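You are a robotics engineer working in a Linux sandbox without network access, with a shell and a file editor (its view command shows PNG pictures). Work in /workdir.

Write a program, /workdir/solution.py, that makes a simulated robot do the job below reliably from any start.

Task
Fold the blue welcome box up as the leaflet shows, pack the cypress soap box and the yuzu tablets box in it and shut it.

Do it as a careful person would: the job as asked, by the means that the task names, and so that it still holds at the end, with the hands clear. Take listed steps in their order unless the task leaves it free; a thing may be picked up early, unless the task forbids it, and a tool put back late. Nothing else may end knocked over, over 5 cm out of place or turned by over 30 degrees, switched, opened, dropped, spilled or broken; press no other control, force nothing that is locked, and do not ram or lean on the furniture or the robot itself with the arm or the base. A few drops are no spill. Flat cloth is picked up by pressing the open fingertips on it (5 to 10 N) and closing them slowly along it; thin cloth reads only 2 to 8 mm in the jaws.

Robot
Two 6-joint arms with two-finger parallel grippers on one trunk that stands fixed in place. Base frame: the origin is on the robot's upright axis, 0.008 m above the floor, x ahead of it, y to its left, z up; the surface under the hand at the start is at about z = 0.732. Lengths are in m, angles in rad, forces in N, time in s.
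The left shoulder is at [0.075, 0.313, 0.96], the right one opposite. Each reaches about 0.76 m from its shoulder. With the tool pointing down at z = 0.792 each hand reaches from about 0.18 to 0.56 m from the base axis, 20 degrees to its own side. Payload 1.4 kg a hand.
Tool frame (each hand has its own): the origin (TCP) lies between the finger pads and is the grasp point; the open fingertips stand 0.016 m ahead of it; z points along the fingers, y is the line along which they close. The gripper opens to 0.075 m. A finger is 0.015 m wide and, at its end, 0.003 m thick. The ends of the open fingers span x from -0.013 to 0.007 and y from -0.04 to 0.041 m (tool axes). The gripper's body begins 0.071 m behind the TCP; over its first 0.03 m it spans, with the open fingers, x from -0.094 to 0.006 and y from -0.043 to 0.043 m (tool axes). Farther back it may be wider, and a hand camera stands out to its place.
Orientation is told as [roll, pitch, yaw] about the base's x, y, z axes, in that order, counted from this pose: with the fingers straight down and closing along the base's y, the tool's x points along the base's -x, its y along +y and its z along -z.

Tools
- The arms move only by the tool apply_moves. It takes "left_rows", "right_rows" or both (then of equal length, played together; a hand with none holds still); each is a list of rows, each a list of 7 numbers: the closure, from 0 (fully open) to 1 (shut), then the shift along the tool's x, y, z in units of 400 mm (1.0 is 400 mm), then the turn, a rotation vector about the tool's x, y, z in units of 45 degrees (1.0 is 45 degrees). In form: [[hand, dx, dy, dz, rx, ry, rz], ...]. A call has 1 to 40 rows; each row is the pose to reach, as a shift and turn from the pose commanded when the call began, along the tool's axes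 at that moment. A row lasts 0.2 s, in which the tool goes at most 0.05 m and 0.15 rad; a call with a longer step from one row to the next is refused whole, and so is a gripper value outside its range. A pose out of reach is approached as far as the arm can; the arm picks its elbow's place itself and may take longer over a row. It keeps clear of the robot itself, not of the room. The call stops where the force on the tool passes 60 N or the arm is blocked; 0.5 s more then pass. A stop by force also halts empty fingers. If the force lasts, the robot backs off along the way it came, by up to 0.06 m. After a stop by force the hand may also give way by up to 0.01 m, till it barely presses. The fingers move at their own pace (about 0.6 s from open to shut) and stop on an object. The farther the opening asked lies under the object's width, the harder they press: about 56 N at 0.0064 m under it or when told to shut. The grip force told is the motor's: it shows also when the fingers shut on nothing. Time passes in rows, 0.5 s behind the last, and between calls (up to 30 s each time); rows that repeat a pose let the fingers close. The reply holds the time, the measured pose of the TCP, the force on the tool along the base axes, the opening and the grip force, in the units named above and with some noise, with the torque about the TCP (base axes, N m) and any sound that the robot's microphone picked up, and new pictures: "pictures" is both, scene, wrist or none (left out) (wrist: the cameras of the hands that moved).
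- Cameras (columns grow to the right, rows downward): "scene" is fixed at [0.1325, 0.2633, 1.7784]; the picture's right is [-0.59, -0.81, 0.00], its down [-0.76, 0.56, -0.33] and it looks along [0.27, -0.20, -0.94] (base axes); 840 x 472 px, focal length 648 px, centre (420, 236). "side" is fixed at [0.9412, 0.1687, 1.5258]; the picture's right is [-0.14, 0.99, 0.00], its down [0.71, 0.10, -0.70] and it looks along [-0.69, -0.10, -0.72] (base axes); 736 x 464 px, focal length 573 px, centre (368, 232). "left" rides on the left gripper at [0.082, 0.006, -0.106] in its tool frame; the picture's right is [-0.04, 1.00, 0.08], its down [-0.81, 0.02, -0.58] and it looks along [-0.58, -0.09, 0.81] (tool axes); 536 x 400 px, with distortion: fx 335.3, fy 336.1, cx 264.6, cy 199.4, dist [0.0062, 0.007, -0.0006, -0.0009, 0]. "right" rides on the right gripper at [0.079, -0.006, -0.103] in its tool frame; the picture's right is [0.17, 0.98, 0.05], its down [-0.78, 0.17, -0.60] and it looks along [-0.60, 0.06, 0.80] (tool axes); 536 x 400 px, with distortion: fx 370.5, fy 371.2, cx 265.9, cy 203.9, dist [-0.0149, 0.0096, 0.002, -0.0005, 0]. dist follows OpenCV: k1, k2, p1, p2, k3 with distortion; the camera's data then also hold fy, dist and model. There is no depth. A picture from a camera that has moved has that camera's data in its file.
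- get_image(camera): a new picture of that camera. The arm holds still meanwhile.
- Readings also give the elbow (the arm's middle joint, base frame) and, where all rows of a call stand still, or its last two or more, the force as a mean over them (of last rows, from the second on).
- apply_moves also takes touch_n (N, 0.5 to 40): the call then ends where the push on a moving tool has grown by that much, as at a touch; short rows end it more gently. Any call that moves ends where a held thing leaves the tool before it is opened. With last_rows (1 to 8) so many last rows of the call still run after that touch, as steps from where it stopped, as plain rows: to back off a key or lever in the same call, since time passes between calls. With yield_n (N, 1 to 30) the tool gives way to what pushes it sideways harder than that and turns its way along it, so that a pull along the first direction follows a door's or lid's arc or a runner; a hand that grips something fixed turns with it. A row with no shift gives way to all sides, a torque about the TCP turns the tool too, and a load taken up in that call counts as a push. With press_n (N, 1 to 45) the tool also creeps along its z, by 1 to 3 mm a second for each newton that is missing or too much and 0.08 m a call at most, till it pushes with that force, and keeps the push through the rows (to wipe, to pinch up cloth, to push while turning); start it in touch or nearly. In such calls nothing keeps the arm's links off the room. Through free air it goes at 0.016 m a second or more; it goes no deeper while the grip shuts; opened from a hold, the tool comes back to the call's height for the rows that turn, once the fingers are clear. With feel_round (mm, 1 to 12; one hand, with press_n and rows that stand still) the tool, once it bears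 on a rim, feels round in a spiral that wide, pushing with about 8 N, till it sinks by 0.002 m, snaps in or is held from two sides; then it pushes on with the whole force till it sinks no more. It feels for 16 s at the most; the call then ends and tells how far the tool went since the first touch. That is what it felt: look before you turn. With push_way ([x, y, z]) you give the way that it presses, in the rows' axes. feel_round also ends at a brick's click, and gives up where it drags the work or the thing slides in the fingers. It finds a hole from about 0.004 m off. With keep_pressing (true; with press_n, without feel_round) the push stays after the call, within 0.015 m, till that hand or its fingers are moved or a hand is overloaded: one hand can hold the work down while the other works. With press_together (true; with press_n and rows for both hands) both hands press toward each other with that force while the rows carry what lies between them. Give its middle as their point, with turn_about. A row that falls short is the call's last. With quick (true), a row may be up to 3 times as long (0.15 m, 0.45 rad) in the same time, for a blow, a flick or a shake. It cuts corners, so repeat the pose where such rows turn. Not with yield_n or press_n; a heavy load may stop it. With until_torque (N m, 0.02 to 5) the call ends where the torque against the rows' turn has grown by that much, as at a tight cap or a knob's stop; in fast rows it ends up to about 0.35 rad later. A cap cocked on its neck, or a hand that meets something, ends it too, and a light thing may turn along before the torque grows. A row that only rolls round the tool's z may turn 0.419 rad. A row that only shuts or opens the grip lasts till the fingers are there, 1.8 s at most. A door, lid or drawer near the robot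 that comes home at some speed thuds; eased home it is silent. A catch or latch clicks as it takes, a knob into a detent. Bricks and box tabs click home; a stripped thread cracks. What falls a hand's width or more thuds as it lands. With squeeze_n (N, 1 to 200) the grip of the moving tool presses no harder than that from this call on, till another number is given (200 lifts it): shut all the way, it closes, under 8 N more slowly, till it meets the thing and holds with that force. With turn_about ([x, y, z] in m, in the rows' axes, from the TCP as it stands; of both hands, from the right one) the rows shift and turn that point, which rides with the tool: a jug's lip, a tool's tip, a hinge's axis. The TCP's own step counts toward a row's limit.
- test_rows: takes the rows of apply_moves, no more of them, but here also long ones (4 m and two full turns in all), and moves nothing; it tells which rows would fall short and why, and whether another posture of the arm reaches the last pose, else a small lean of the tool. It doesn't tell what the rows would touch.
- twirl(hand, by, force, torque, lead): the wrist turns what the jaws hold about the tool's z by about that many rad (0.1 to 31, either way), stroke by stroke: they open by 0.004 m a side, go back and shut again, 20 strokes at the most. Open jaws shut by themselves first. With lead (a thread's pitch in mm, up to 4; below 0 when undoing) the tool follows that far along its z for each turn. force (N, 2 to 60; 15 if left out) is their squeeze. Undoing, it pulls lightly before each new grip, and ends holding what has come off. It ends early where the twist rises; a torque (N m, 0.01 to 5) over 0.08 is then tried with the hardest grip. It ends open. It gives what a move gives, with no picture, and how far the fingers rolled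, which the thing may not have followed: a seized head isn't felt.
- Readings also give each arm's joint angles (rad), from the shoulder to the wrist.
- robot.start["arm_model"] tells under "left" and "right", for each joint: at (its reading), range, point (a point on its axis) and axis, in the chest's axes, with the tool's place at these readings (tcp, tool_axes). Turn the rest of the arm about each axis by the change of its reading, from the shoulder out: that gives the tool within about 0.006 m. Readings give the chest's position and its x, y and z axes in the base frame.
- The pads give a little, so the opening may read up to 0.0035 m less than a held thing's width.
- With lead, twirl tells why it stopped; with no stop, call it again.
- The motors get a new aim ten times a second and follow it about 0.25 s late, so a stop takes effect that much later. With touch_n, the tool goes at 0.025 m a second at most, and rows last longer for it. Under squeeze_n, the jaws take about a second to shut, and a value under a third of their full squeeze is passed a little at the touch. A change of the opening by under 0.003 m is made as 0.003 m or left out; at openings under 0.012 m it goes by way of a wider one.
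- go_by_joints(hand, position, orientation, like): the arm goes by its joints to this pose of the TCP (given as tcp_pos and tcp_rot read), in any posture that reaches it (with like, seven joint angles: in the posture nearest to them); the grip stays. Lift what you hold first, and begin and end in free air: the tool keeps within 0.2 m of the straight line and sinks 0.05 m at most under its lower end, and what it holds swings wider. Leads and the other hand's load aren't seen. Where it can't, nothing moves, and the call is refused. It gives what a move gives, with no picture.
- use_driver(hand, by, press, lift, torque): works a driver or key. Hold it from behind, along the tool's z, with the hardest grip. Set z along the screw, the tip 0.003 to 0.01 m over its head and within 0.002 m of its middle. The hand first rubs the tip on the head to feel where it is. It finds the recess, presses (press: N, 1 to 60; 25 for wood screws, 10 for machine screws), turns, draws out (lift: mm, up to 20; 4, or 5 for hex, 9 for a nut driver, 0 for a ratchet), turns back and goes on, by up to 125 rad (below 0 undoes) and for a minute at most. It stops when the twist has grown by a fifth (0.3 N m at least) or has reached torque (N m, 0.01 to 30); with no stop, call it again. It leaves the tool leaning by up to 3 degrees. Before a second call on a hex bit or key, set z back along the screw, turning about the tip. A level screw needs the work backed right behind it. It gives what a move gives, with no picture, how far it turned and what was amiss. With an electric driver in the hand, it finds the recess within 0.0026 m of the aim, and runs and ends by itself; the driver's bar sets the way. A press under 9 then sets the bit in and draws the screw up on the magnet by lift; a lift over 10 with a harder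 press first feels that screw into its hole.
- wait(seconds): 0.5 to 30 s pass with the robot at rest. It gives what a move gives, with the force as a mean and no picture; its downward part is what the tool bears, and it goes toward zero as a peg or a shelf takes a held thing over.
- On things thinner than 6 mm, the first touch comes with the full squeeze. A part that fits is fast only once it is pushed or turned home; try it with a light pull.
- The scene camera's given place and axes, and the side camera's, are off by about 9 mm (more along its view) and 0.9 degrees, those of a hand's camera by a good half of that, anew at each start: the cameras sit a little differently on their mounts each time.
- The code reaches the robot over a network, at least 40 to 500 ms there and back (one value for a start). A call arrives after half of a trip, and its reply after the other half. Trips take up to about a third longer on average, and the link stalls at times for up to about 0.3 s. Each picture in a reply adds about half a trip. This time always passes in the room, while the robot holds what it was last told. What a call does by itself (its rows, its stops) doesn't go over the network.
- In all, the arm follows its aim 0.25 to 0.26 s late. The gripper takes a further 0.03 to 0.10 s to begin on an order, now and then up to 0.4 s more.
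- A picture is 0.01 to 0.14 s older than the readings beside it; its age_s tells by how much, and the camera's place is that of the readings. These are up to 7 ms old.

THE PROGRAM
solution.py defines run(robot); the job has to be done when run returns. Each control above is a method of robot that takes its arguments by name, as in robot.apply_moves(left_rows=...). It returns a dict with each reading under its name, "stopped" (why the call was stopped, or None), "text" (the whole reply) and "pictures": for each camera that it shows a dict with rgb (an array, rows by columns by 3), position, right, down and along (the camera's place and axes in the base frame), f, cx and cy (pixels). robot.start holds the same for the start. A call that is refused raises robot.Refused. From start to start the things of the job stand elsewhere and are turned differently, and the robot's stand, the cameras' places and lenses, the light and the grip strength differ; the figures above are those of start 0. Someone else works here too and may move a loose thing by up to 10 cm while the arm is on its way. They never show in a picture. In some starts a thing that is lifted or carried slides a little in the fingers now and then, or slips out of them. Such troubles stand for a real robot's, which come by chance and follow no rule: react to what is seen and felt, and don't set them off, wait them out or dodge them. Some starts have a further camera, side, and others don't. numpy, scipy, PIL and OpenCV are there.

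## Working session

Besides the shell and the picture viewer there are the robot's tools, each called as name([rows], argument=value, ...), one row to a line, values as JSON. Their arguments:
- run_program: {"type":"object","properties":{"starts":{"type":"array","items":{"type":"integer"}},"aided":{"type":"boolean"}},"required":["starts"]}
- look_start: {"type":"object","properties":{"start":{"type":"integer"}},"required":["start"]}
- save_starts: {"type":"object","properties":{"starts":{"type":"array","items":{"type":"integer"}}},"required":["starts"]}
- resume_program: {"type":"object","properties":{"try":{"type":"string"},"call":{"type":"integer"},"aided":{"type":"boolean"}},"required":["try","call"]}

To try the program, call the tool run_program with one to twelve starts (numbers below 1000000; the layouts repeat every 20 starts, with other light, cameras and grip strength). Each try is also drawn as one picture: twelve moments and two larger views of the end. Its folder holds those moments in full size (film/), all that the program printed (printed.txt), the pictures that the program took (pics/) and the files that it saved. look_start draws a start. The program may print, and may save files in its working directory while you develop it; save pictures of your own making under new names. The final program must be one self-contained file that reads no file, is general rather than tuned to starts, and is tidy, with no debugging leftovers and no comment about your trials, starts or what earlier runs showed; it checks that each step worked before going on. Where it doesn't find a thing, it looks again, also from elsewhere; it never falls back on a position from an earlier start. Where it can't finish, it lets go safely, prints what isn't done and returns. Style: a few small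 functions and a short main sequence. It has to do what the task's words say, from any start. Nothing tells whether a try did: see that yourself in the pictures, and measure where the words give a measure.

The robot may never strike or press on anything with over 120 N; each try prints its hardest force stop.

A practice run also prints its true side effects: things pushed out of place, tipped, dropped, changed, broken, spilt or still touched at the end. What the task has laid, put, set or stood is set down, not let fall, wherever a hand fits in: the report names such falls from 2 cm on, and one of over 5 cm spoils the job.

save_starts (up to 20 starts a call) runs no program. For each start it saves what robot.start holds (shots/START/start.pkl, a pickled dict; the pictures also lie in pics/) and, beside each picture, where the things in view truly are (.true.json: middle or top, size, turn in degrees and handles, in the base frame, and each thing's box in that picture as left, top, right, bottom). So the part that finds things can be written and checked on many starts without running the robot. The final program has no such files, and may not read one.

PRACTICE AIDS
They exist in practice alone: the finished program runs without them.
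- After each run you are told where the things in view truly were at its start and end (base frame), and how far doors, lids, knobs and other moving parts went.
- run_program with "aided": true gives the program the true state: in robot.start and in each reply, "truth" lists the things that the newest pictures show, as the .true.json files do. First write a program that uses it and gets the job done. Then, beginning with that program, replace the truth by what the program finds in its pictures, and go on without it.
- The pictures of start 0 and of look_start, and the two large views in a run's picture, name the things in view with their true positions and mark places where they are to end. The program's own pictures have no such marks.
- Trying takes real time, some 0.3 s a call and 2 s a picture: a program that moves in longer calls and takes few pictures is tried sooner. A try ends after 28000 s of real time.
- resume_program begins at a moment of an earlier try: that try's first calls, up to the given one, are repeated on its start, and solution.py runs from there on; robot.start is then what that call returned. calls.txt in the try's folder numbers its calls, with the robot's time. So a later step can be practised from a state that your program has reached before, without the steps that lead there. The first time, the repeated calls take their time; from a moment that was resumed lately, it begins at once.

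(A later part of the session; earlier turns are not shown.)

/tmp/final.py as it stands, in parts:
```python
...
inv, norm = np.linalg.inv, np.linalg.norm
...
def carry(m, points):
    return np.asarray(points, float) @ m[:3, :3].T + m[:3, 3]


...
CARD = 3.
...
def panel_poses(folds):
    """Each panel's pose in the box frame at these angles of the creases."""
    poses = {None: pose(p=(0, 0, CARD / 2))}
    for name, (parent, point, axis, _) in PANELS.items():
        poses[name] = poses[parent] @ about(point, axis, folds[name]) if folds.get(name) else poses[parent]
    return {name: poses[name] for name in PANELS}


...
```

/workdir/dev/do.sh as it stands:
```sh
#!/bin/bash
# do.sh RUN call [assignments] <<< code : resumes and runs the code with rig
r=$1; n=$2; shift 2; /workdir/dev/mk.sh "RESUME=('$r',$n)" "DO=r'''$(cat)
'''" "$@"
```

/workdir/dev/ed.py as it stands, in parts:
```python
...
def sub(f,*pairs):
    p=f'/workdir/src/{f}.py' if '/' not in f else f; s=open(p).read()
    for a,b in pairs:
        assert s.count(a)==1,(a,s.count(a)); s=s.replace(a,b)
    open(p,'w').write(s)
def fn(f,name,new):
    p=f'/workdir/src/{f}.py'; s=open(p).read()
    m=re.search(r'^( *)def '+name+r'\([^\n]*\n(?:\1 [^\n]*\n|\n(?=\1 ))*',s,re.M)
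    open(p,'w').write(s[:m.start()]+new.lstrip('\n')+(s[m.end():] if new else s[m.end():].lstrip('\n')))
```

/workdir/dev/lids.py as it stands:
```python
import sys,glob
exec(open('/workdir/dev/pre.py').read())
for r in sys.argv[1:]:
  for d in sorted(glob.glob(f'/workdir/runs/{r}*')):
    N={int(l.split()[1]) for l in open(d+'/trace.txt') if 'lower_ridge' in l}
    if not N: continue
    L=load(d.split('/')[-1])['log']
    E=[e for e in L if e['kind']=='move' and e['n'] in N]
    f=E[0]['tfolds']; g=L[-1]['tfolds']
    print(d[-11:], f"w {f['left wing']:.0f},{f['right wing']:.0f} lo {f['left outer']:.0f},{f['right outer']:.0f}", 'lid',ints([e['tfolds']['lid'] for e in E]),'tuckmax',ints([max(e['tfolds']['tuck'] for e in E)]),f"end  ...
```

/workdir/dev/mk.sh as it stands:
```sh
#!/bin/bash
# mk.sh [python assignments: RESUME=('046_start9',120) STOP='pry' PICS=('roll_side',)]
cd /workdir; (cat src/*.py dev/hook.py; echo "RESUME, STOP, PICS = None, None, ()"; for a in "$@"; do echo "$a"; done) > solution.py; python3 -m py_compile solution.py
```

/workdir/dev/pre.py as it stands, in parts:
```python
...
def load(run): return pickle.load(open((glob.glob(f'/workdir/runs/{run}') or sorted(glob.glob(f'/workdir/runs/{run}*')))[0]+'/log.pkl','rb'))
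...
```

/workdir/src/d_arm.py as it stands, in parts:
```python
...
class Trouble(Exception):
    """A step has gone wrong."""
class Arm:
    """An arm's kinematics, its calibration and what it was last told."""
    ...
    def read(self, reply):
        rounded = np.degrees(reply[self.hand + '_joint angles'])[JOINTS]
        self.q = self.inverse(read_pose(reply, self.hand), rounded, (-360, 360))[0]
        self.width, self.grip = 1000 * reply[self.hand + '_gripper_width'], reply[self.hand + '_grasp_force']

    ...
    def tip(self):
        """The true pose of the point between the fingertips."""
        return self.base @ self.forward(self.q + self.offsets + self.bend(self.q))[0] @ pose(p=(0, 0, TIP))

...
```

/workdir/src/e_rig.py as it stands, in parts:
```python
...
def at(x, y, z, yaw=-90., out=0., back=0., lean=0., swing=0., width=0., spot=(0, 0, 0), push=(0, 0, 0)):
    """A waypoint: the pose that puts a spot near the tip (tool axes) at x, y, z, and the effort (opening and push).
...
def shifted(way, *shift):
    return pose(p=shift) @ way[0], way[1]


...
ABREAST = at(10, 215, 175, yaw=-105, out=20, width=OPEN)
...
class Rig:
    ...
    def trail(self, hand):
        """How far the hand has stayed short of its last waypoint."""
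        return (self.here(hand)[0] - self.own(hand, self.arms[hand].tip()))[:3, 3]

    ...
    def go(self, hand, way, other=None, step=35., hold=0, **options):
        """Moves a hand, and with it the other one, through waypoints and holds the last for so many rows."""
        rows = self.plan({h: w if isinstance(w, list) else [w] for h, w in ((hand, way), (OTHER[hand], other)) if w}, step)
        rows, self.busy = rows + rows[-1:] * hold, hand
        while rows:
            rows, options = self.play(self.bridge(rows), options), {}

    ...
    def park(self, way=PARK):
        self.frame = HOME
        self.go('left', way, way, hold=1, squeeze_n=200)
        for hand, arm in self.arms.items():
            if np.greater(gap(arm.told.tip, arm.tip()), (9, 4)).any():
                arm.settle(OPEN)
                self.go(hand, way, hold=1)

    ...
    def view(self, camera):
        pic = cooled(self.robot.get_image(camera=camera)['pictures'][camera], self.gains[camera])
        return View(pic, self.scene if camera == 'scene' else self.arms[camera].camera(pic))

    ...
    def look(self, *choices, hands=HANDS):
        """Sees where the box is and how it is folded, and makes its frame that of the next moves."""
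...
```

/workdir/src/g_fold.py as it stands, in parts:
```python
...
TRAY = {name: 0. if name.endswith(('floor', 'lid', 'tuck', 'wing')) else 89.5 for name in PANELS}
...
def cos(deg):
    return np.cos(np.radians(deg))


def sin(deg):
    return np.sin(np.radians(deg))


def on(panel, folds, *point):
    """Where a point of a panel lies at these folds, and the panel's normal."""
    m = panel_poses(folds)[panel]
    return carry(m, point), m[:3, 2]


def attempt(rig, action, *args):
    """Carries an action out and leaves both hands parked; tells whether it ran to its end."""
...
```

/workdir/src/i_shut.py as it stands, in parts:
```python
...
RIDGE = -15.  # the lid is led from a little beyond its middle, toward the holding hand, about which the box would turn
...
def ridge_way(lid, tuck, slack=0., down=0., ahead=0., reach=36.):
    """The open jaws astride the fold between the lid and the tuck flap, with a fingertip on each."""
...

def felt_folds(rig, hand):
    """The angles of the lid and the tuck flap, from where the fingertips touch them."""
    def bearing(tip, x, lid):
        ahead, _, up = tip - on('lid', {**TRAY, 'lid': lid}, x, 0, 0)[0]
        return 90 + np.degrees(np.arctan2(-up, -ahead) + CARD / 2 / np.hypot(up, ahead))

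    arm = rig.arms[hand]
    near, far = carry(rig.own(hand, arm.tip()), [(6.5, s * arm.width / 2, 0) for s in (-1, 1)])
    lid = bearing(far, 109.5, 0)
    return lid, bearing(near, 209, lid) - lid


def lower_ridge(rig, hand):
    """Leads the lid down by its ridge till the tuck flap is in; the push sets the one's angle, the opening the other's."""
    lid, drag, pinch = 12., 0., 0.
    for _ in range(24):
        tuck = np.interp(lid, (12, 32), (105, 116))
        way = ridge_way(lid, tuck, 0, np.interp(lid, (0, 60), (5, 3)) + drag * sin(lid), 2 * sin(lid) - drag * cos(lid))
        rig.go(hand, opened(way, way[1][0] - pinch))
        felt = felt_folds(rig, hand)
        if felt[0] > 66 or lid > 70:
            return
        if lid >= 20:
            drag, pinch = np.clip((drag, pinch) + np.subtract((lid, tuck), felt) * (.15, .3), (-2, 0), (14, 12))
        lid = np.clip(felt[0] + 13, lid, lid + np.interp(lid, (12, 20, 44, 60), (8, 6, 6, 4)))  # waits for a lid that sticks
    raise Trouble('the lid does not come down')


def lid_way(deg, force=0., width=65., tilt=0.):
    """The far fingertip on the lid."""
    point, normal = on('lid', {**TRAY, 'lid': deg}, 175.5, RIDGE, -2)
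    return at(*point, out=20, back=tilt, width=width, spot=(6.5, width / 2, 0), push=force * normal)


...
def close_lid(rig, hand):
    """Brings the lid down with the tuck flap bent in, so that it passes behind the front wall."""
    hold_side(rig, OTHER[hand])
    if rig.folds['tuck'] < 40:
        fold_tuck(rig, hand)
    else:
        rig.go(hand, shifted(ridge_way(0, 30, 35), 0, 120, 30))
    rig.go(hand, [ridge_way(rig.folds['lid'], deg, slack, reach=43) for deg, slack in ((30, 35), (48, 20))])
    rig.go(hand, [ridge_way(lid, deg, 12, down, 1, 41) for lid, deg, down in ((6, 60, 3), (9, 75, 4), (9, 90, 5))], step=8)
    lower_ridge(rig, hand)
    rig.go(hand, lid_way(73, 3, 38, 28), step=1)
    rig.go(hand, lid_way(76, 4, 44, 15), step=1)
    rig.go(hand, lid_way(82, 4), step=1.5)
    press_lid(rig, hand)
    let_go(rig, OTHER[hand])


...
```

```bash
cd /workdir && cat src/*.py > solution.py && cp -r src keep/src_125; python3 dev/lids.py 125 | cut -c1-220; for s in 37 308 400; do echo == $s; awk '/ fold_wing left/{p=1} p' runs/125_start$s/trace.txt | grep -v "grip_front\|free_front\|hold+\|park" | cut -c1-120 | tail -32; done
```

```text
25_start104 w 93,90 lo 90,90 lid 7,15,17,23,31,37,46,53,63,65,66,69 tuckmax 119 end 91.3 w 93,90
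25_start218 w 92,92 lo 90,90 lid 8,14,25,30,36,42,48,54,58,62,66 tuckmax 122 end 91.3 w 92,92
25_start301 w 92,92 lo 90,90 lid 8,9,12,16,42,60,66,69,15,17,30,38,42,42,50,54,57,63,68,76 tuckmax 113 end 91.5 w 92,92
25_start303 w 92,88 lo 90,90 lid 8,11,19,25,31,33,42,48,57,59,61,62,68,72 tuckmax 115 end 91.4 w 92,89
25_start308 w 91,91 lo 90,90 lid 8,15,12,16,22,30,48,53,61,63,64,68 tuckmax 127 end 86.5 w 89,91
25_start362 w 92,90 lo 90,90 lid 6,8,14,24,50,60,66,71,22,28,30,35,41,44,46,53,59,65,70 tuckmax 114 end 91.5 w 92,90
125_start37 w 92,90 lo 90,90 lid 8,14,14,20,28,35,43,52,58,63 tuckmax 125 end 85.5 w 92,90
/125_start4 w 92,92 lo 90,90 lid 10,18,18,25,32,39,50,54,53,60,67 tuckmax 118 end 91.5 w 92,92
25_start400 w 92,93 lo 90,90 lid 14,16,16,23,31,38,45,51,57,61,66 tuckmax 127 end 82.6 w 92,93
25_start410 w 91,93 lo 90,90 lid 9,17,20,25,31,37,44,53,60,64 tuckmax 121 end 91.4 w 91,92
125_start49 w 93,92 lo 90,90 lid 9,16,17,24,31,38,45,51,56,61,67 tuckmax 122 end 89.0 w 93,92
125_start59 w 92,93 lo 90,90 lid 8,10,14,24,59,63,67,73,17,20,37,45,47,49,53,56,63,71 tuckmax 106 end 91.5 w 92,93
== 37
1 556 fold_tuck+10 lid=-6 tuck=68|| r 49,30,169 e-1,0,1 w2
1 557 fold_tuck+10 tuck=80|| r 51,30,165 e0,0,1 w2
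1 558 fold_tuck+10 lid=-8 tuck=93|| r 53,31,161 e0,1,1 w2
1 559 fold_tuck+13 lid=-1 tuck=60|| r 36,31,171 e2,1,0 w2
1 560 fold_tuck+14 back=89 tuck=52|| r 29,31,224 e0,1,-1
1 561 close_lid+7 || r 47,-19,190 e1,2,-3
1 562 close_lid+8 lid=9 tuck=95|| r 23,-17,149 e-2,4,-5
1 563 lower_ridge+6 tuck=102|| r 18,-17,145 e0,4,2
1 564 lower_ridge+6 back=91 lid=14 tuck=117|| r 12,-19,131 e2,2,-2
1 565 lower_ridge+6 tuck=122|| r 12,-19,126 e7,3,1
1 566 lower_ridge+6 lid=20 tuck=125|| r 5,-19,119 e6,2,1
1 567 lower_ridge+6 lid=28|| r -2,-19,112 e4,3,0
1 568 lower_ridge+6 lid=35|| r -8,-18,106 e4,3,0
1 569 lower_ridge+6 lid=43|| r -14,-19,98 e2,2,-1
1 570 lower_ridge+6 lid=52 tuck=122|| r -21,-18,88 e-1,3,-4
1 571 lower_ridge+6 lid=58|| r -22,-17,82 e0,4,-4
1 572 lower_ridge+6 lid=63|| r -24,-17,77 e0,4,-4
1 573 ! close_lid+10 stopped in row 9 (right hand): the held thing left the tool; the commanded pose is now the measured
1 573 close_lid+10 |box 2,-3,0| r -21,-16,79 e7,5,5
1 574 close_lid+10 lid=69 tuck=116|| l -6,117,27 e-5,0,-10 r -26,-18,73 e2,3,-1
1 575 close_lid+11 lid=79 tuck=99|| r -33,-18,67 e0,3,-7
1 576 close_lid+12 lid=85 tuck=94|| r -43,-19,65 e3,3,-8
1 577 press_lid+2 lid=92 tuck=88|| r -44,-19,59 e2,2,-5
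1 578 press_lid+3 || r -44,-18,57 e2,3,-7
1 579 press_lid+3 || r -44,-18,57 e2,3,-7
1 580 press_lid+3 || r -44,-18,57 e2,3,-7
1 581 press_lid+4 lid=86 tuck=94|| r -50,-19,71 e-4,2,-8
1 582 press_lid+5 || r -49,-19,157 e-3,2,-8
1 583 let_go+1 |box -3,-4,-1| l -7,164,138 e-5,-3,-8
0 584   c 13,1,91 z3 t0 y 11,0,90 z21 t0
0 587   look 378,-3,0 e0,-1,0 lid86+3 tuck94-7
0 587 DONE
== 308
1 533 fold_tuck+10 back=86 lid=-8 tuck=93|| r 52,29,161 e-1,-1,2 w2
1 534 fold_tuck+13 back=89 lid=-1 tuck=60|| r 35,31,173 e0,1,2 w2
1 535 fold_tuck+14 tuck=53|| r 28,31,226 e-2,1,1
1 536 close_lid+7 tuck=54|| r 46,-21,192 e0,0,-1
1 537 close_lid+8 back=91 lid=10 tuck=95|| r 21,-19,148 e-3,2,-6
1 538 lower_ridge+6 lid=8 tuck=102|| r 19,-19,146 e0,2,3
1 539 lower_ridge+6 lid=15 tuck=114|| r 11,-20,133 e1,1,1
1 540 lower_ridge+6 lid=12 tuck=124|box -3,0,0| r 13,-19,126 e9,2,2
1 541 lower_ridge+6 lid=16 tuck=127|box -3,0,0| r 8,-20,121 e8,2,2
1 542 lower_ridge+6 lid=22|box -3,0,0| r 2,-20,117 e6,1,2
1 543 lower_ridge+6 lid=30|box -3,0,0| r -5,-19,109 e5,2,1
1 544 lower_ridge+6 lid=48 tuck=120|box -3,0,0| r -18,-19,96 e-4,3,-6
1 545 ! lower_ridge+6 stopped in row 1 (right hand): the held thing left the tool; the commanded pose is now the measure
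1 545 lower_ridge+6 lid=53 lw=93|| r -19,-19,93 e-1,2,-3
1 546 lower_ridge+6 lid=61 tuck=115 li=85 lw=91|| l -7,118,29 e-8,0,-8 r -25,-19,84 e-7,2,-11
1 547 ! lower_ridge+6 stopped in row 1 (right hand): the held thing left the tool; the commanded pose is now the measure
1 547 lower_ridge+6 lid=63 tuck=117|box 4,-3,-2| r -22,-18,84 e-1,3,-5
1 548 lower_ridge+6 tuck=115|box 4,-3,-2| l -8,117,28 e-8,0,-9 r -23,-18,81 e-2,3,-8
1 549 lower_ridge+6 lid=68|box 4,-3,-2| r -25,-18,78 e-2,3,-6
1 550 close_lid+10 lid=73 tuck=110|box 4,-3,-2| r -28,-19,72 e0,2,-3
1 551 close_lid+11 lid=79 tuck=98|box 3,-3,-2| r -32,-19,67 e1,2,-7
1 552 close_lid+12 lid=86 tuck=93|box 3,-3,-2| r -43,-19,66 e2,2,-8
1 553 press_lid+2 lid=91 tuck=88|box 3,-3,-2| r -43,-19,59 e3,2,-5
1 554 press_lid+3 |box 3,-3,-2| r -43,-19,58 e3,2,-6
1 555 press_lid+3 |box 3,-3,-2| r -43,-19,58 e3,2,-6
1 556 press_lid+3 |box 3,-3,-2| r -43,-19,58 e3,2,-6
1 557 press_lid+4 lid=87 tuck=93|box 3,-3,-2| r -49,-19,72 e-3,2,-8
1 558 press_lid+5 |box 3,-3,-2| r -47,-19,155 e-1,3,-9
1 559 let_go+1 lw=89|box -3,-7,-3| l -3,164,140 e-4,-4,-7
0 560   c 14,-10,-90 z3 t0 y 20,31,-93 z16 t4
0 563   look 371,-7,-4 e-1,0,0 lid86+5 tuck93-8
0 563 DONE
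== 400
1 1055 fold_tuck+10 lid=-3 tuck=55|| r 50,31,173 e0,1,1 w2
1 1056 fold_tuck+10 tuck=67|| r 50,31,169 e0,1,1 w2
1 1057 fold_tuck+10 lid=-6 tuck=80|| r 51,31,165 e0,1,1 w2
1 1058 fold_tuck+10 back=86 tuck=93|| r 55,32,161 e2,2,1 w2
1 1059 fold_tuck+13 back=90 lid=0 tuck=58|| r 36,33,170 e2,3,0 w2
1 1060 fold_tuck+14 tuck=52|| r 30,31,224 e0,1,-1
1 1061 close_lid+7 || r 49,-19,188 e3,2,-5
1 1062 close_lid+8 back=91 lid=12 tuck=91|| r 24,-16,149 e-1,5,-6
1 1063 lower_ridge+6 lid=14 tuck=101|| r 15,-16,141 e-3,5,-2
1 1064 lower_ridge+6 lid=16 tuck=112|| r 11,-17,132 e2,4,-1
1 1065 lower_ridge+6 tuck=122|| r 12,-17,124 e7,4,0
1 1066 lower_ridge+6 lid=23 tuck=125|| r 5,-17,117 e6,4,-1
1 1067 lower_ridge+6 lid=31|| r -1,-17,109 e5,4,-3
1 1068 lower_ridge+6 lid=38|| r -8,-17,102 e4,5,-4
1 1069 lower_ridge+6 lid=45 tuck=127|| r -13,-17,94 e4,4,-4
1 1070 lower_ridge+6 lid=51|| r -16,-16,88 e4,5,-4
1 1071 lower_ridge+6 lid=57|| r -18,-16,82 e4,5,-4
1 1072 lower_ridge+6 lid=61|| r -20,-16,78 e4,5,-4
1 1073 lower_ridge+6 lid=66|| r -21,-16,72 e4,5,-4
1 1074 close_lid+10 lid=70 tuck=124|| r -24,-16,72 e5,5,-2
1 1075 close_lid+11 lid=74 tuck=104|| r -30,-17,70 e3,4,-4
1 1076 close_lid+12 lid=82 tuck=97|| r -40,-19,68 e5,2,-5
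1 1077 press_lid+2 lid=90 tuck=90|| r -40,-18,61 e6,3,-3
1 1078 press_lid+3 lid=91 tuck=88|| r -40,-17,58 e6,4,-6
1 1079 press_lid+3 || r -40,-17,58 e6,4,-6
1 1080 press_lid+3 || r -40,-17,58 e6,4,-6
1 1081 press_lid+4 lid=83 tuck=96|| r -44,-18,75 e2,3,-4
1 1082 press_lid+5 || r -45,-19,160 e1,2,-4
1 1083 let_go+1 |box -4,-1,1| l 1,168,146 e0,1,-1
0 1084   c 10,1,90 z3 t0 y 9,-4,-91 z21 t0
0 1087   look 385,1,1 e-1,0,0 lid83+6 tuck96-9
0 1087 DONE
```

```bash
cd /workdir && for r in 114 118; do python3 dev/lids.py $r | sed 's/ w [0-9,]* lo [0-9,]*//; s/ w [0-9,]*$//' | cut -c1-150; done; cat dev/ridge.py; diff keep/src_119/i_shut.py src/i_shut.py | grep '^<'
```

```text
14_start301 lid 10,16,25,29,35,39,45,52,57,62,66,71 tuckmax 117 end 91.5
14_start303 lid 11,16,26,31,36,39,46,52,58,63,67 tuckmax 117 end 86.4
14_start305 lid 12,20,31,34,39,42,48,55,60,65,68 tuckmax 120 end 91.5
14_start307 lid 12,20,30,35,40,37,42,44,48,52,56,62,69 tuckmax 128 end 91.4
14_start308 lid 11,19,29,32,37,42,46,52,58,62,67 tuckmax 120 end 91.5
14_start309 lid 12,19,30,34,39,44,49,52,54,58,59,62,67 tuckmax 125 end 91.3
14_start314 lid 10,15,23,30,35,39,44,50,56,60,58,62,67 tuckmax 133 end 91.3
14_start315 lid 10,16,24,31,36,40,47,53,59,63,65,69 tuckmax 121 end 91.4
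14_start316 lid 11,17,28,32,36,42,47,53,58,63,66,69 tuckmax 122 end 91.4
14_start326 lid 10,16,25,31,34,38,44,50,56,61,65,70 tuckmax 119 end 91.5
14_start362 lid 13,22,32,36,41,45,50,57,62,68 tuckmax 113 end 91.5
18_start302 lid 12,21,27,29,35,37,41,45,49,54,58,65 tuckmax 124 end 91.4
18_start303 lid 10,16,24,31,34,40,44,51,58,62,66 tuckmax 116 end 87.3
18_start306 lid 12,18,28,33,36,42,44,49,55,60,57,61,66 tuckmax 126 end 91.4
18_start308 lid 12,19,28,35,39,43,47,54,60,59,63,67 tuckmax 123 end 88.5
18_start310 lid 13,22,30,36,40,45,51,58,60,60,64,69 tuckmax 107 end 91.5
18_start311 lid 11,20,29,34,38,44,49,56,62,68 tuckmax 117 end 91.5
18_start312 lid 10,16,25,32,37,40,47,51,56,58,59,64,67 tuckmax 127 end 91.3
18_start313 lid 11,16,27,32,38,42,39,44,49,53,56,60,66 tuckmax 127 end 91.3
18_start317 lid 12,20,29,34,38,43,48,55,61,67,70 tuckmax 115 end 91.5
18_start318 lid 11,16,27,32,35,40,45,52,57,62,66 tuckmax 118 end 91.4
18_start319 lid 14,23,33,37,40,43,46,49,52,54,57,62,68 tuckmax 127 end 91.4
18_start330 lid 10,16,25,30,35,39,45,52,57,62,64,67 tuckmax 118 end 91.5
# ridge.py RUN.. : fingertips' distance from the ridge while the lid is lowered
exec(open('/workdir/dev/pre.py').read())
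for r in sys.argv[1:]:
  for d in sorted(glob.glob(f'/workdir/runs/{r}*')):
    G=load(d.split('/')[-1]); a=Arm.__new__(Arm); vars(a).update(G['arms']['right']); print(d[-12:])
    N={int(l.split()[1]) for l in open(d+'/trace.txt') if 'lower_ridge' in l}; N|={n-k for n in N for k in (1,2,3,4)}
    for e in G['log']:
        if e['kind']=='move' and e['n'] in N:
            a.q=e['qs']['right']; w=e['ws']['right']; f={**TRAY,**{k:e['tfolds'][k] for k in('back','lid','tuck')}}; M=panel_poses(f); t=inv(e['tbox'])@a.tip()
            P=carry(t,[(6.5,s*w/2,0) for s in(1,-1)]); n=carry(inv(M['tuck']),P[0]); fa=carry(inv(M['lid']),P[1])
            print(e['n'],f"lid{f['lid']:.0f} tuck{f['tuck']:.0f} w{w:.0f} near {n[0]-209:.0f},{n[2]:.0f} far {209-fa[0]:.0f},{fa[2]:.0f} box",ints(xyw(inv(e['place'])@e['tbox'])),end=' | ' if e['n']%2 else '\n')
    print()
<     rig.go(hand, [way(deg, -deg / 7.5) for deg in np.linspace(now[0] + 10, 95, 8)], hold=20)
<     near = on('tuck', {'tuck': tuck}, 209 + reach, 10, -CARD / 2)[0] - (0, 0, CARD / 2)
<     lid, drag, pinch = 4., 0., 0.
<     point, normal = on('lid', {**TRAY, 'lid': deg}, 175.5, 10, -2)
<     for y in (89.5, 86.5, 92.5):
<             rig.go(hand, [pushing(top, 0, 0, -force) for force in range(12, 29, 2)])
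<             rig.look(hands=[OTHER[hand]])
<             return
<     rig.go(hand, ridge_way(0, 30, 35, reach=40))
<     rig.go(hand, [ridge_way(0, deg, 12, 5, 1) for deg in (60, 75, 90)])
```

```bash
cd /workdir && for s in 59 301 362; do echo == $s; grep -A16 -m1 "close_lid+7" runs/125_start$s/trace.txt | cut -c1-110 | grep -v "press_lid"; done
```

```text
== 59
1 578 close_lid+7 tuck=54|| r 47,-19,190 e1,2,-4
1 579 close_lid+8 lid=11 tuck=93|| r 21,-18,149 e-3,3,-6
1 580 lower_ridge+6 lid=8 tuck=100|| r 19,-19,147 e0,2,4
1 581 lower_ridge+6 || r 16,-20,146 e7,1,13
1 582 lower_ridge+6 lid=14 tuck=102|| r 10,-20,140 e5,1,15
1 583 lower_ridge+6 lid=24|| r -1,-21,133 e-2,1,13
1 584 lower_ridge+6 lid=59 tuck=76|| r -30,-17,102 e-25,4,-12
1 585 lower_ridge+6 lid=63 tuck=80|| r -30,-17,98 e-20,4,-10
1 586 lower_ridge+6 lid=67 tuck=84|| r -30,-17,93 e-15,4,-8
1 587 lower_ridge+6 lid=73|| r -33,-17,85 e-14,4,-9
1 588 close_lid+10 front=91 lid=84 tuck=68|| r -39,-19,66 e-11,2,-9
1 589 close_lid+11 tuck=59|| r -44,-18,65 e-10,3,-10
1 590 close_lid+12 lid=85 tuck=54|| r -52,-18,68 e-6,3,-5
== 301
1 604 close_lid+7 || r 48,-19,192 e2,2,-1
1 605 close_lid+8 back=90 lid=10 tuck=96|| r 24,-17,148 e0,4,-6
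1 606 lower_ridge+6 lid=8 tuck=103|| r 21,-18,147 e2,3,3
1 607 lower_ridge+6 tuck=105|| r 19,-18,145 e9,3,12
1 608 lower_ridge+6 lid=12 tuck=107|| r 14,-20,141 e8,2,14
1 609 lower_ridge+6 lid=16|| r 8,-20,137 e5,1,14
1 610 ! lower_ridge+6 stopped in row 1 (right hand): the held thing left the tool; the commanded pose is now t
1 610 lower_ridge+6 lid=42 tuck=90 lw=94|| r -20,-18,121 e-18,3,4
1 611 lower_ridge+6 lid=60 tuck=70 lw=92|| l -5,117,27 e-4,1,-10 r -32,-17,101 e-30,5,-16
1 612 lower_ridge+6 lid=66 tuck=78|| r -33,-16,94 e-25,5,-17
1 613 lower_ridge+6 lid=69 tuck=83|| r -33,-16,91 e-21,5,-13
1 614 close_lid+10 front=91 lid=83 tuck=70|| r -38,-17,71 e-10,4,-3
1 615 close_lid+11 lid=85 tuck=61|| r -40,-17,64 e-7,4,-11
1 616 close_lid+12 tuck=56|| r -51,-18,68 e-5,4,-5
== 362
1 559 close_lid+7 || r 46,-19,190 e0,2,-3
1 560 close_lid+8 back=91 lid=10 tuck=93|| r 22,-17,149 e-3,4,-6
1 561 lower_ridge+6 lid=6 tuck=99|| r 21,-18,148 e2,3,5
1 562 lower_ridge+6 || r 17,-19,147 e7,2,14
1 563 lower_ridge+6 lid=14 tuck=101|| r 8,-20,140 e2,1,14
1 564 lower_ridge+6 lid=24 tuck=103|| r -2,-19,133 e-2,2,13
1 565 ! lower_ridge+6 stopped in row 1 (right hand): the held thing left the tool; the commanded pose is now t
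1 565 lower_ridge+6 lid=50 tuck=90 lw=95|| r -27,-17,112 e-22,4,-2
1 566 lower_ridge+6 lid=60 tuck=78 lw=92|| l -5,117,27 e-5,1,-10 r -31,-16,101 e-26,5,-12
1 567 lower_ridge+6 back=89 lid=66 tuck=82|| r -31,-16,94 e-21,5,-13
1 568 lower_ridge+6 lid=71|| r -34,-16,88 e-19,5,-12
1 569 close_lid+10 front=91 back=91 lid=84 tuck=69|| r -41,-17,65 e-13,4,-9
1 570 close_lid+11 tuck=58|| r -41,-17,63 e-8,4,-12
1 571 close_lid+12 lid=85 tuck=54|| r -49,-18,66 e-4,3,-7
```

```bash
cd /workdir; for r in 114_start362 125_start362 118_start308 125_start308 120_start400 125_start400; do python3 dev/ridge.py $r | sed 's/ box [-0-9,]*//g' | head -7; done
```

```text
114_start362
556 lid2 tuck56 w2 near 16,1 far -10,13
557 lid2 tuck50 w30 near 64,-23 far -68,5 | 558 lid2 tuck50 w55 near 34,-18 far -39,-41
559 lid8 tuck81 w50 near 23,-0 far 4,-27 | 560 lid13 tuck94 w37 near 24,1 far 15,-11
561 lid22 tuck99 w37 near 23,0 far 22,-9 | 562 lid32 tuck98 w40 near 23,0 far 30,-8
563 lid36 tuck98 w38 near 23,1 far 30,-4 | 564 lid41 tuck101 w34 near 23,1 far 28,-3
565 lid45 tuck111 w32 near 23,1 far 29,-4 | 566 lid50 tuck112 w30 near 23,1 far 28,-2
125_start362
557 lid0 tuck59 w2 near 20,1 far -11,17 | 558 lid0 tuck52 w30 near 67,-23 far -70,10
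559 lid1 tuck52 w52 near 41,-2 far -31,-21 | 560 lid10 tuck93 w55 near 38,0 far 15,-16
561 lid6 tuck99 w39 near 38,0 far 13,-1 | 562 lid8 tuck100 w39 near 39,0 far 14,1
563 lid14 tuck101 w39 near 38,-0 far 19,1 | 564 lid24 tuck103 w34 near 32,-1 far 20,1
565 lid50 tuck90 w27 near 17,-1 far 19,-1 | 566 lid60 tuck78 w28 near 13,1 far 21,-2
567 lid66 tuck82 w28 near 12,1 far 23,-3 | 568 lid71 tuck83 w28 near 12,1 far 22,-4
118_start308
538 lid-0 tuck59 w2 near 21,0 far -13,17
539 lid-0 tuck52 w30 near 68,-23 far -70,11 | 540 lid-0 tuck52 w55 near 39,-18 far -44,-35
541 lid7 tuck84 w50 near 23,-1 far 4,-27 | 542 lid12 tuck95 w37 near 23,-1 far 13,-12
543 lid19 tuck103 w37 near 24,-1 far 20,-10 | 544 lid28 tuck102 w40 near 24,-0 far 28,-9
545 lid35 tuck103 w38 near 23,0 far 31,-5 | 546 lid39 tuck106 w35 near 23,0 far 29,-5
547 lid43 tuck111 w31 near 23,0 far 28,-3 | 548 lid47 tuck117 w30 near 25,1 far 29,-3
125_start308
534 lid-1 tuck60 w2 near 23,1 far -13,19
535 lid-1 tuck53 w30 near 68,-22 far -70,13 | 536 lid-0 tuck54 w52 near 43,-4 far -34,-19
537 lid10 tuck95 w57 near 39,-1 far 16,-16 | 538 lid8 tuck102 w39 near 37,-1 far 15,-2
539 lid15 tuck114 w39 near 37,-2 far 27,-2 | 540 lid12 tuck124 w41 near 45,-2 far 34,-1
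541 lid16 tuck127 w40 near 47,-3 far 36,0 | 542 lid22 tuck127 w41 near 47,-3 far 37,0
543 lid30 tuck126 w41 near 46,-3 far 38,0 | 544 lid48 tuck120 w41 near 39,-2 far 38,-0
120_start400
1054 lid3 tuck53 w2 near 13,1 far -9,10
1055 lid1 tuck49 w30 near 63,-18 far -64,6 | 1056 lid1 tuck49 w55 near 36,-12 far -35,-36
1057 lid10 tuck81 w49 near 22,0 far 9,-26 | 1058 lid15 tuck90 w37 near 23,0 far 15,-11
1059 lid26 tuck95 w37 near 23,0 far 24,-8 | 1060 lid35 tuck94 w40 near 23,0 far 30,-5
1061 lid38 tuck93 w38 near 24,1 far 29,-2 | 1062 lid44 tuck96 w34 near 22,-0 far 26,-1
1063 lid53 tuck89 w33 near 20,-0 far 24,-2 | 1064 lid59 tuck87 w33 near 20,-1 far 23,-2
125_start400
1059 lid0 tuck58 w2 near 19,1 far -11,16 | 1060 lid0 tuck52 w30 near 66,-23 far -68,10
1061 lid1 tuck53 w53 near 37,-3 far -28,-25 | 1062 lid12 tuck91 w54 near 32,0 far 15,-20
1063 lid14 tuck101 w39 near 32,0 far 20,-5 | 1064 lid16 tuck112 w39 near 38,-1 far 28,-1
1065 lid16 tuck122 w40 near 43,-2 far 35,0 | 1066 lid23 tuck125 w40 near 43,-1 far 39,-1
1067 lid31 tuck126 w40 near 43,-2 far 40,-0 | 1068 lid38 tuck126 w40 near 43,-2 far 41,0
1069 lid45 tuck127 w40 near 43,-3 far 41,0 | 1070 lid51 tuck127 w40 near 42,-3 far 41,0
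```

```bash
cd /workdir && cat > dev/boxslide.py <<'E'
exec(open('/workdir/dev/pre.py').read())
from multiprocessing import Pool
def one(d):
    G=load(d.split('/')[-1]); a=Arm.__new__(Arm); vars(a).update(G['arms']['right'])
    T=[l for l in open(d+'/trace.txt') if 'lower_ridge' in l]
    N=sorted({int(l.split()[1]) for l in T}); S=[int(l.split()[1]) for l in T if 'left the tool' in l]
    if not N: return d[-12:]
    N=[n for i,n in enumerate(N) if n-N[0]==i]
    o=[]; b0=None
    for e in G['log']:
        if e['kind']=='move' and e['n'] in N and (not S or e['n']<S[0]):
            a.q=e['qs']['right']; w=e['ws']['right']; f={**TRAY,**{k:e['tfolds'][k] for k in('back','lid','tuck')}}
            h=carry(inv(e['place'])@e['tbox'],on('back',f,109.5,0,0)[0])-on('back',TRAY,109.5,0,0)[0]
            p=carry(inv(e['place'])@a.tip(),(6.5,-w/2*-1 if 0 else -w/2,0))-on('back',TRAY,109.5,0,0)[0]
            P=carry(inv(e['tbox'])@a.tip(),(6.5,-w/2,0)); r=carry(inv(panel_poses(f)['tuck']),P)[0]-209
            dd=np.hypot(p[0],p[2])-1.5; t=np.degrees(np.arccos(np.clip((dd**2-99.5**2-r**2)/(199*r),-1,1)))
            o.append((f['lid'],h[0],f['tuck'],t-f['tuck']))
    o=np.array(o); k=[np.abs(o[:,0]-x).argmin() for x in (15,35,60)]
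    return d[-12:]+' '+' | '.join('lid%.0f hinge%+.1f t%.0f%+.0f'%tuple(o[i]) for i in k)
with Pool(6) as P: print('\n'.join(P.map(one,sorted(sum((glob.glob(f'/workdir/runs/{r}_*') for r in sys.argv[1:]),[])))))
E
python3 dev/boxslide.py 118 120 121 125
```

```text
118_start302 lid12 hinge+0.2 t91-91 | lid35 hinge-0.6 t111+69 | lid58 hinge-0.7 t122+58
118_start303 lid16 hinge-2.6 t103-103 | lid34 hinge-2.6 t110+70 | lid62 hinge-1.1 t116+64
118_start306 lid18 hinge-2.2 t105-105 | lid36 hinge-2.5 t110+70 | lid60 hinge-2.5 t120+60
118_start308 lid12 hinge-2.3 t95-95 | lid35 hinge-2.5 t103+77 | lid60 hinge-1.1 t117+63
118_start310 lid13 hinge-3.1 t94-94 | lid36 hinge-2.1 t98-98 | lid60 hinge+7.8 t104+76
118_start311 lid11 hinge-3.3 t99-99 | lid34 hinge-3.4 t104-104 | lid62 hinge-2.7 t116+64
118_start312 lid16 hinge-3.1 t106-106 | lid37 hinge-3.2 t111+69 | lid59 hinge-3.0 t124+56
118_start313 lid16 hinge-2.1 t103-103 | lid38 hinge-2.1 t106+74 | lid60 hinge-2.1 t126+54
118_start317 lid12 hinge-1.8 t95-95 | lid34 hinge-2.3 t101-101 | lid61 hinge-2.0 t115+65
118_start318 lid16 hinge-0.8 t106+74 | lid35 hinge-0.8 t112+68 | lid62 hinge-0.7 t117+63
118_start319 lid14 hinge-0.1 t94-94 | lid33 hinge-0.6 t97-97 | lid62 hinge-0.8 t124+56
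118_start330 lid16 hinge-1.1 t107+73 | lid35 hinge-1.5 t111+69 | lid62 hinge-1.5 t113+67
120_start400 lid15 hinge-0.8 t90-90 | lid35 hinge-0.8 t94-94 | lid59 hinge+9.7 t87-87
120_start410 lid18 hinge-1.7 t103-103 | lid37 hinge-1.7 t120+60 | lid58 hinge-1.7 t120+60
121_start400 lid17 hinge-0.6 t98+82 | lid38 hinge-0.6 t116+64 | lid59 hinge-0.6 t117+63
125_start104 lid15 hinge-3.3 t113+67 | lid37 hinge-3.3 t118+62 | lid46 hinge-3.3 t118+62
125_start218 lid14 hinge-1.2 t112+68 | lid36 hinge-1.2 t122+58 | lid58 hinge-1.2 t122+58
125_start301 lid16 hinge-2.7 t108+72 | lid16 hinge-2.7 t108+72 | lid16 hinge-2.7 t108+72
125_start303 lid11 hinge-2.4 t106+74 | lid25 hinge-2.4 t115+65 | lid25 hinge-2.4 t115+65
125_start308 lid15 hinge-3.3 t114+66 | lid30 hinge-4.3 t126+54 | lid48 hinge-4.3 t120+60
125_start362 lid14 hinge-2.2 t101+79 | lid24 hinge-2.2 t103+77 | lid24 hinge-2.2 t103+77
/125_start37 lid14 hinge-3.1 t117+63 | lid35 hinge-3.1 t125+55 | lid58 hinge-3.1 t121+59
s/125_start4 lid18 hinge-1.0 t114+66 | lid32 hinge-1.7 t117+63 | lid50 hinge-1.8 t116+64
125_start400 lid16 hinge-1.2 t112+68 | lid38 hinge-2.2 t126+54 | lid61 hinge-2.2 t126+54
125_start410 lid17 hinge-2.1 t110+70 | lid37 hinge-2.1 t120+60 | lid60 hinge-2.1 t116+64
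/125_start49 lid16 hinge-3.4 t113+67 | lid38 hinge-3.4 t121+59 | lid61 hinge-3.4 t120+60
/125_start59 lid14 hinge-1.5 t102+78 | lid24 hinge-1.5 t103+77 | lid59 hinge-1.5 t76-76
```

```bash
cd /workdir && cat dev/ed.py && python3 - <<'E'
exec(open('dev/ed.py').read())
fn('i_shut','ridge_way','''def ridge_way(lid, tuck, slack, force=0., reach=38.):
    """The open jaws astride the fold between the lid and the tuck flap, with the near fingertip on the flap."""
    point, normal = on('tuck', {**TRAY, 'back': 91, 'lid': lid, 'tuck': tuck}, 209 + reach, RIDGE, -CARD / 2)
    tilt = np.interp(lid, (0, 25), (np.interp(tuck, (60, 110), (-5, 5)), 30))
    width = (reach * sin(tuck) + CARD / 2) / cos(tilt) + slack
    return at(*point, out=20, back=lid - tilt, width=width, spot=(6.5, -width / 2, 0), push=force * normal)
''')
fn('i_shut','lower_ridge','''def lower_ridge(rig, hand):
    """Leads the lid down by the tuck flap, which the fingertip's distance from the hinge keeps bent just far enough."""
    lid, lead = 15, np.zeros(3)
    for _ in range(24):
        rig.go(hand, shifted(ridge_way(lid, np.interp(lid, (15, 30, 45), (98, 102, 110)), 7, 4), *lead))
        miss = (rig.trail(hand) - lead) * (1, 0, 1)
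        lead, lid = np.clip(lead + .7 * miss, -20, 20), lid + 5 * (norm(miss) < 5)
        if lid > 65:
            return
    raise Trouble('the lid does not come down')
''')
s=open('src/i_shut.py').read()
a=s.index('def felt_folds'); b=s.index('def lower_ridge')
open('src/i_shut.py','w').write(s[:a]+s[b:])
sub('i_shut',("ridge_way(lid, deg, 12, down, 1, 41) for lid, deg, down in ((6, 60, 3), (9, 75, 4), (9, 90, 5))]","ridge_way(lid, deg, 12, force, 41) for lid, deg, force in ((5, 60, 3), (9, 75, 4), (11, 90, 4))]"))
E
sed -n '/^def ridge_way/,/^def lid_way/p' src/i_shut.py; sed -n '/^def close_lid/,/^def shut/p' src/i_shut.py; dev/mk.sh "RESUME=('120_start400',1041)" "ONCE=True"
```

```text
import re
def sub(f,*pairs):
    p=f'/workdir/src/{f}.py' if '/' not in f else f; s=open(p).read()
    for a,b in pairs:
        assert s.count(a)==1,(a,s.count(a)); s=s.replace(a,b)
    open(p,'w').write(s)
def fn(f,name,new):
    p=f'/workdir/src/{f}.py'; s=open(p).read()
    m=re.search(r'^( *)def '+name+r'\([^\n]*\n(?:\1 [^\n]*\n|\n(?=\1 ))*',s,re.M)
    open(p,'w').write(s[:m.start()]+new.lstrip('\n')+(s[m.end():] if new else s[m.end():].lstrip('\n')))
def ridge_way(lid, tuck, slack, force=0., reach=38.):
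    """The open jaws astride the fold between the lid and the tuck flap, with the near fingertip on the flap."""
    point, normal = on('tuck', {**TRAY, 'back': 91, 'lid': lid, 'tuck': tuck}, 209 + reach, RIDGE, -CARD / 2)
    tilt = np.interp(lid, (0, 25), (np.interp(tuck, (60, 110), (-5, 5)), 30))
    width = (reach * sin(tuck) + CARD / 2) / cos(tilt) + slack
    return at(*point, out=20, back=lid - tilt, width=width, spot=(6.5, -width / 2, 0), push=force * normal)


def lower_ridge(rig, hand):
    """Leads the lid down by the tuck flap, which the fingertip's distance from the hinge keeps bent just far enough."""
    lid, lead = 15, np.zeros(3)
    for _ in range(24):
        rig.go(hand, shifted(ridge_way(lid, np.interp(lid, (15, 30, 45), (98, 102, 110)), 7, 4), *lead))
        miss = (rig.trail(hand) - lead) * (1, 0, 1)
        lead, lid = np.clip(lead + .7 * miss, -20, 20), lid + 5 * (norm(miss) < 5)
        if lid > 65:
            return
    raise Trouble('the lid does not come down')


def lid_way(deg, force=0., width=65., tilt=0.):
def close_lid(rig, hand):
    """Brings the lid down with the tuck flap bent in, so that it passes behind the front wall."""
    hold_side(rig, OTHER[hand])
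    if rig.folds['tuck'] < 40:
        fold_tuck(rig, hand)
    else:
        rig.go(hand, shifted(ridge_way(0, 30, 35), 0, 120, 30))
    rig.go(hand, [ridge_way(rig.folds['lid'], deg, slack, reach=43) for deg, slack in ((30, 35), (48, 20))])
    rig.go(hand, [ridge_way(lid, deg, 12, force, 41) for lid, deg, force in ((5, 60, 3), (9, 75, 4), (11, 90, 4))], step=8)
    lower_ridge(rig, hand)
    rig.go(hand, lid_way(73, 3, 38, 28), step=1)
    rig.go(hand, lid_way(76, 4, 44, 15), step=1)
    rig.go(hand, lid_way(82, 4), step=1.5)
    press_lid(rig, hand)
    let_go(rig, OTHER[hand])


def shut(rig):
```

resume_program(try="120_start400", call=1041, aided=true)

```text
start 400: the program ran to its end; ended at 2426 s after 45 calls; force stops 0; side effects: none; picture: runs/126_start400/film.png
truly, at the start (base frame, m): blue welcome box middle [0.265, -0.015, 0.734], turned -92.0 degrees; cypress soap box middle [0.455, -0.228, 0.741], turned -89.0 degrees; blue welcome box inside top [0.269, -0.015, 0.735], turned -92.0 degrees; yuzu tablets box middle [0.445, 0.401, 0.741], turned -53.0 degrees; blue welcome box right back ear middle [0.341, -0.13, 0.734], turned to 0.0 degrees (shut 90.0, open 0.0); blue welcome box back wall middle [0.346, -0.017, 0.734], turned to -0.0 degrees (shut 90.0, open 0.0); blue welcome box right outer wall middle [0.262, -0.138, 0.734], turned to -0.0 degrees (shut 90.0, open 0.0); blue welcome box left back ear middle [0.348, 0.095, 0.734], turned to 0.0 degrees (shut 90.0, open 0.0); blue welcome box right wall top middle [0.261, -0.17, 0.734], turned to -0.0 degrees (shut 90.0, open 0.0); blue welcome box right lid wing middle [0.422, -0.123, 0.734], turned to 0.0 degrees (shut 90.0, open 0.0); blue welcome box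 left inner wall middle [0.271, 0.171, 0.734], turned to -0.0 degrees (shut 90.0, open 0.0); blue welcome box left lid wing middle [0.428, 0.083, 0.734], turned to 0.0 degrees (shut 90.0, open 0.0); blue welcome box left wall top middle [0.27, 0.14, 0.734], turned to -0.0 degrees (shut 90.0, open 0.0); blue welcome box lid middle [0.425, -0.02, 0.734], turned to -0.0 degrees (shut 90.0, open 0.0); blue welcome box right inner wall middle [0.26, -0.201, 0.734], turned to -0.0 degrees (shut 90.0, open 0.0); blue welcome box right front ear middle [0.183, -0.125, 0.734], turned to -0.0 degrees (shut 90.0, open 0.0)
truly, at the end (base frame, m): blue welcome box middle [0.372, -0.004, 0.734], turned -87.0 degrees; cypress soap box middle [0.386, 0.003, 0.744], turned 93.0 degrees; blue welcome box inside top [0.376, -0.004, 0.735], turned -87.0 degrees; yuzu tablets box middle [0.387, -0.009, 0.761], turned -88.0 degrees; blue welcome box right wall top middle [0.376, -0.095, 0.791], turned to 93.8 degrees (shut 90.0, open 0.0); blue welcome box left wall top middle [0.368, 0.086, 0.791], turned to 94.1 degrees (shut 90.0, open 0.0); blue welcome box right outer wall middle [0.377, -0.098, 0.763], turned to 89.5 degrees (shut 90.0, open 0.0); blue welcome box right inner wall middle [0.376, -0.091, 0.763], turned to 85.5 degrees (shut 90.0, open 0.0); blue welcome box right lid wing middle [0.377, -0.085, 0.769], turned to 93.9 degrees (shut 90.0, open 0.0); blue welcome box left outer wall middle [0.368, 0.089, 0.763], turned to 89.5 degrees (shut 90.0, open 0.0); blue welcome box left inner wall middle [0.368, 0.082, 0.763], turned to 85.2 degrees (shut 90.0, open 0.0); blue welcome box left lid wing middle [0.37, 0.077, 0.768], turned to 91.0 degrees (shut 90.0, open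 0.0); blue welcome box front wall middle [0.32, -0.007, 0.762], turned to 89.3 degrees (shut 90.0, open 0.0); blue welcome box tuck flap middle [0.323, -0.007, 0.762], turned to 88.1 degrees (shut 90.0, open 0.0); blue welcome box lid middle [0.373, -0.004, 0.79], turned to 91.5 degrees (shut 90.0, open 0.0); blue welcome box back wall middle [0.423, -0.002, 0.763], turned to 91.0 degrees (shut 90.0, open 0.0)
truly, parts that move: blue welcome box right back ear turns from 90 (shut) to 0 (open) degrees: 0 at the start, 0 to 0 on the way, 0 at the end; blue welcome box back wall turns from 90 (shut) to 0 (open) degrees: -0 at the start, -0 to 91.3 on the way, 91 at the end; blue welcome box right outer wall turns from 90 (shut) to 0 (open) degrees: -0 at the start, -0 to 89.5 on the way, 89.5 at the end; blue welcome box left back ear turns from 90 (shut) to 0 (open) degrees: 0 at the start, 0 to 0 on the way, 0 at the end; blue welcome box right wall top turns from 90 (shut) to 0 (open) degrees: -0 at the start, -0 to 93.8 on the way, 93.8 at the end; blue welcome box right lid wing turns from 90 (shut) to 0 (open) degrees: 0 at the start, 0 to 93.9 on the way, 93.9 at the end; blue welcome box left inner wall turns from 90 (shut) to 0 (open) degrees: -0 at the start, -0 to 85.2 on the way, 85.2 at the end; blue welcome box left lid wing turns from 90 (shut) to 0 (open) degrees: 0 at the start, 0 to 91 on the way, 91 at the end
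STOP 210 s
```

```bash
cd /workdir && python3 dev/ridge.py 126; grep -A40 -m1 "close_lid+7" runs/126_start400/trace.txt | cut -c1-110 | tail -16
```

```text
126_start400
1058 lid3 tuck54 w2 near 15,1 far -10,12 box 2,0,2
1059 lid1 tuck49 w30 near 64,-16 far -63,8 box 2,0,2 | 1060 lid3 tuck52 w53 near 39,-3 far -26,-25 box 2,0,2
1061 lid15 tuck89 w55 near 38,0 far 19,-13 box 2,0,2 | 1062 lid17 tuck100 w49 near 38,0 far 26,-7 box 2,0,2
1063 lid17 tuck98 w49 near 38,0 far 25,-7 box 2,0,2 | 1064 lid16 tuck96 w49 near 38,0 far 23,-7 box 2,0,2
1065 lid17 tuck99 w49 near 39,-0 far 25,-6 box 2,0,2 | 1066 lid20 tuck101 w52 near 44,-1 far 31,-3 box 2,0,2
1067 lid24 tuck102 w52 near 46,-1 far 32,-1 box 2,0,2 | 1068 lid26 tuck106 w51 near 48,-1 far 32,-1 box 2,0,2
1069 lid30 tuck109 w50 near 49,-1 far 33,-1 box 2,-1,2 | 1070 lid32 tuck110 w50 near 49,-2 far 33,-0 box 2,-1,2
1071 lid37 tuck112 w50 near 49,-2 far 35,-0 box 2,-1,2 | 1072 lid42 tuck112 w50 near 49,-2 far 35,-0 box 2,-1,2
1073 lid47 tuck112 w50 near 49,-2 far 35,-0 box 1,-1,2 | 1074 lid52 tuck112 w50 near 49,-2 far 34,-1 box 1,-1,2
1075 lid56 tuck112 w50 near 49,-2 far 34,-1 box 1,-1,2 | 
1 1072 lower_ridge+4 lid=42|| r -17,-16,99 e13,5,4
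1 1073 lower_ridge+4 lid=47|| r -20,-17,93 e14,4,5
1 1074 lower_ridge+4 lid=52|| r -23,-17,88 e14,4,7
1 1075 lower_ridge+4 lid=56|| r -25,-17,82 e14,4,10
1 1076 close_lid+10 lid=74 tuck=102|| r -33,-17,71 e-4,4,-4
1 1077 close_lid+11 lid=81 tuck=98|| r -38,-18,66 e-5,3,-8
1 1078 close_lid+12 lid=88 tuck=91|| r -51,-16,64 e-6,5,-9
1 1079 press_lid+2 lid=92 tuck=88|| r -52,-17,60 e-6,4,-5
1 1080 press_lid+3 || r -52,-16,58 e-5,5,-6
1 1081 press_lid+3 || r -52,-16,58 e-5,5,-6
1 1082 press_lid+3 || r -52,-16,58 e-5,5,-6
1 1083 press_lid+4 || r -52,-16,71 e-6,5,-8
1 1084 press_lid+5 || r -50,-19,155 e-4,2,-10
1 1085 let_go+1 || l -2,172,145 e-5,1,-2
1 1086 park+2 || l -105,225,173 e0,0,-2 r -105,227,172 e0,2,-3
0 1086 STOP
```

```bash
cd /workdir && python3 - <<'E'
exec(open('dev/ed.py').read())
sub('i_shut',("force=0., reach=38.):","force=0., reach=34.):"),("slack, reach=43)","slack, reach=39)"),("12, force, 41)","12, force, 37)"),
 ("lid, lead = 15, np","lid, lead = 18, np"),("np.interp(lid, (15, 30, 45), (98, 102, 110)), 7, 4)","np.interp(lid, (18, 30, 45), (98, 102, 110)), 6.5, 4)"),("if lid > 65:","if lid > 68:"))
E
dev/do.sh 120_start400 1041 <<'E'
G=close_lid.__globals__
full=G['press_lid']
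G['press_lid']=lambda rig,hand: rig.go(hand,shifted(lid_way(80),0,0,100))
_lw=G['lid_way']
G['lid_way']=lambda deg,force=0.,*a: _lw(78,2,*a) if deg==82 else _lw(deg,force,*a)
attempt(rig, close_lid, 'right')
states = [{'lid': lid, 'tuck': tuck} for lid in range(-9, 94, 3) for tuck in (0, 40, 55, 70, min(105, 178 - lid))]
for deg in (0,84,89):
    if deg:
        rig.frame=rig.place
        rig.go('right',[shifted(lid_way(90),0,0,100),lid_way(70)])
        rig.go('right',lid_way(deg,2),step=3,hold=10)
        rig.go('right',shifted(lid_way(90),0,0,100)); rig.park()
    rig.look(states)
    rig.park(ABREAST); rig.view('left'); rig.view('right'); rig.park()
E
```

```text
(no output)
```

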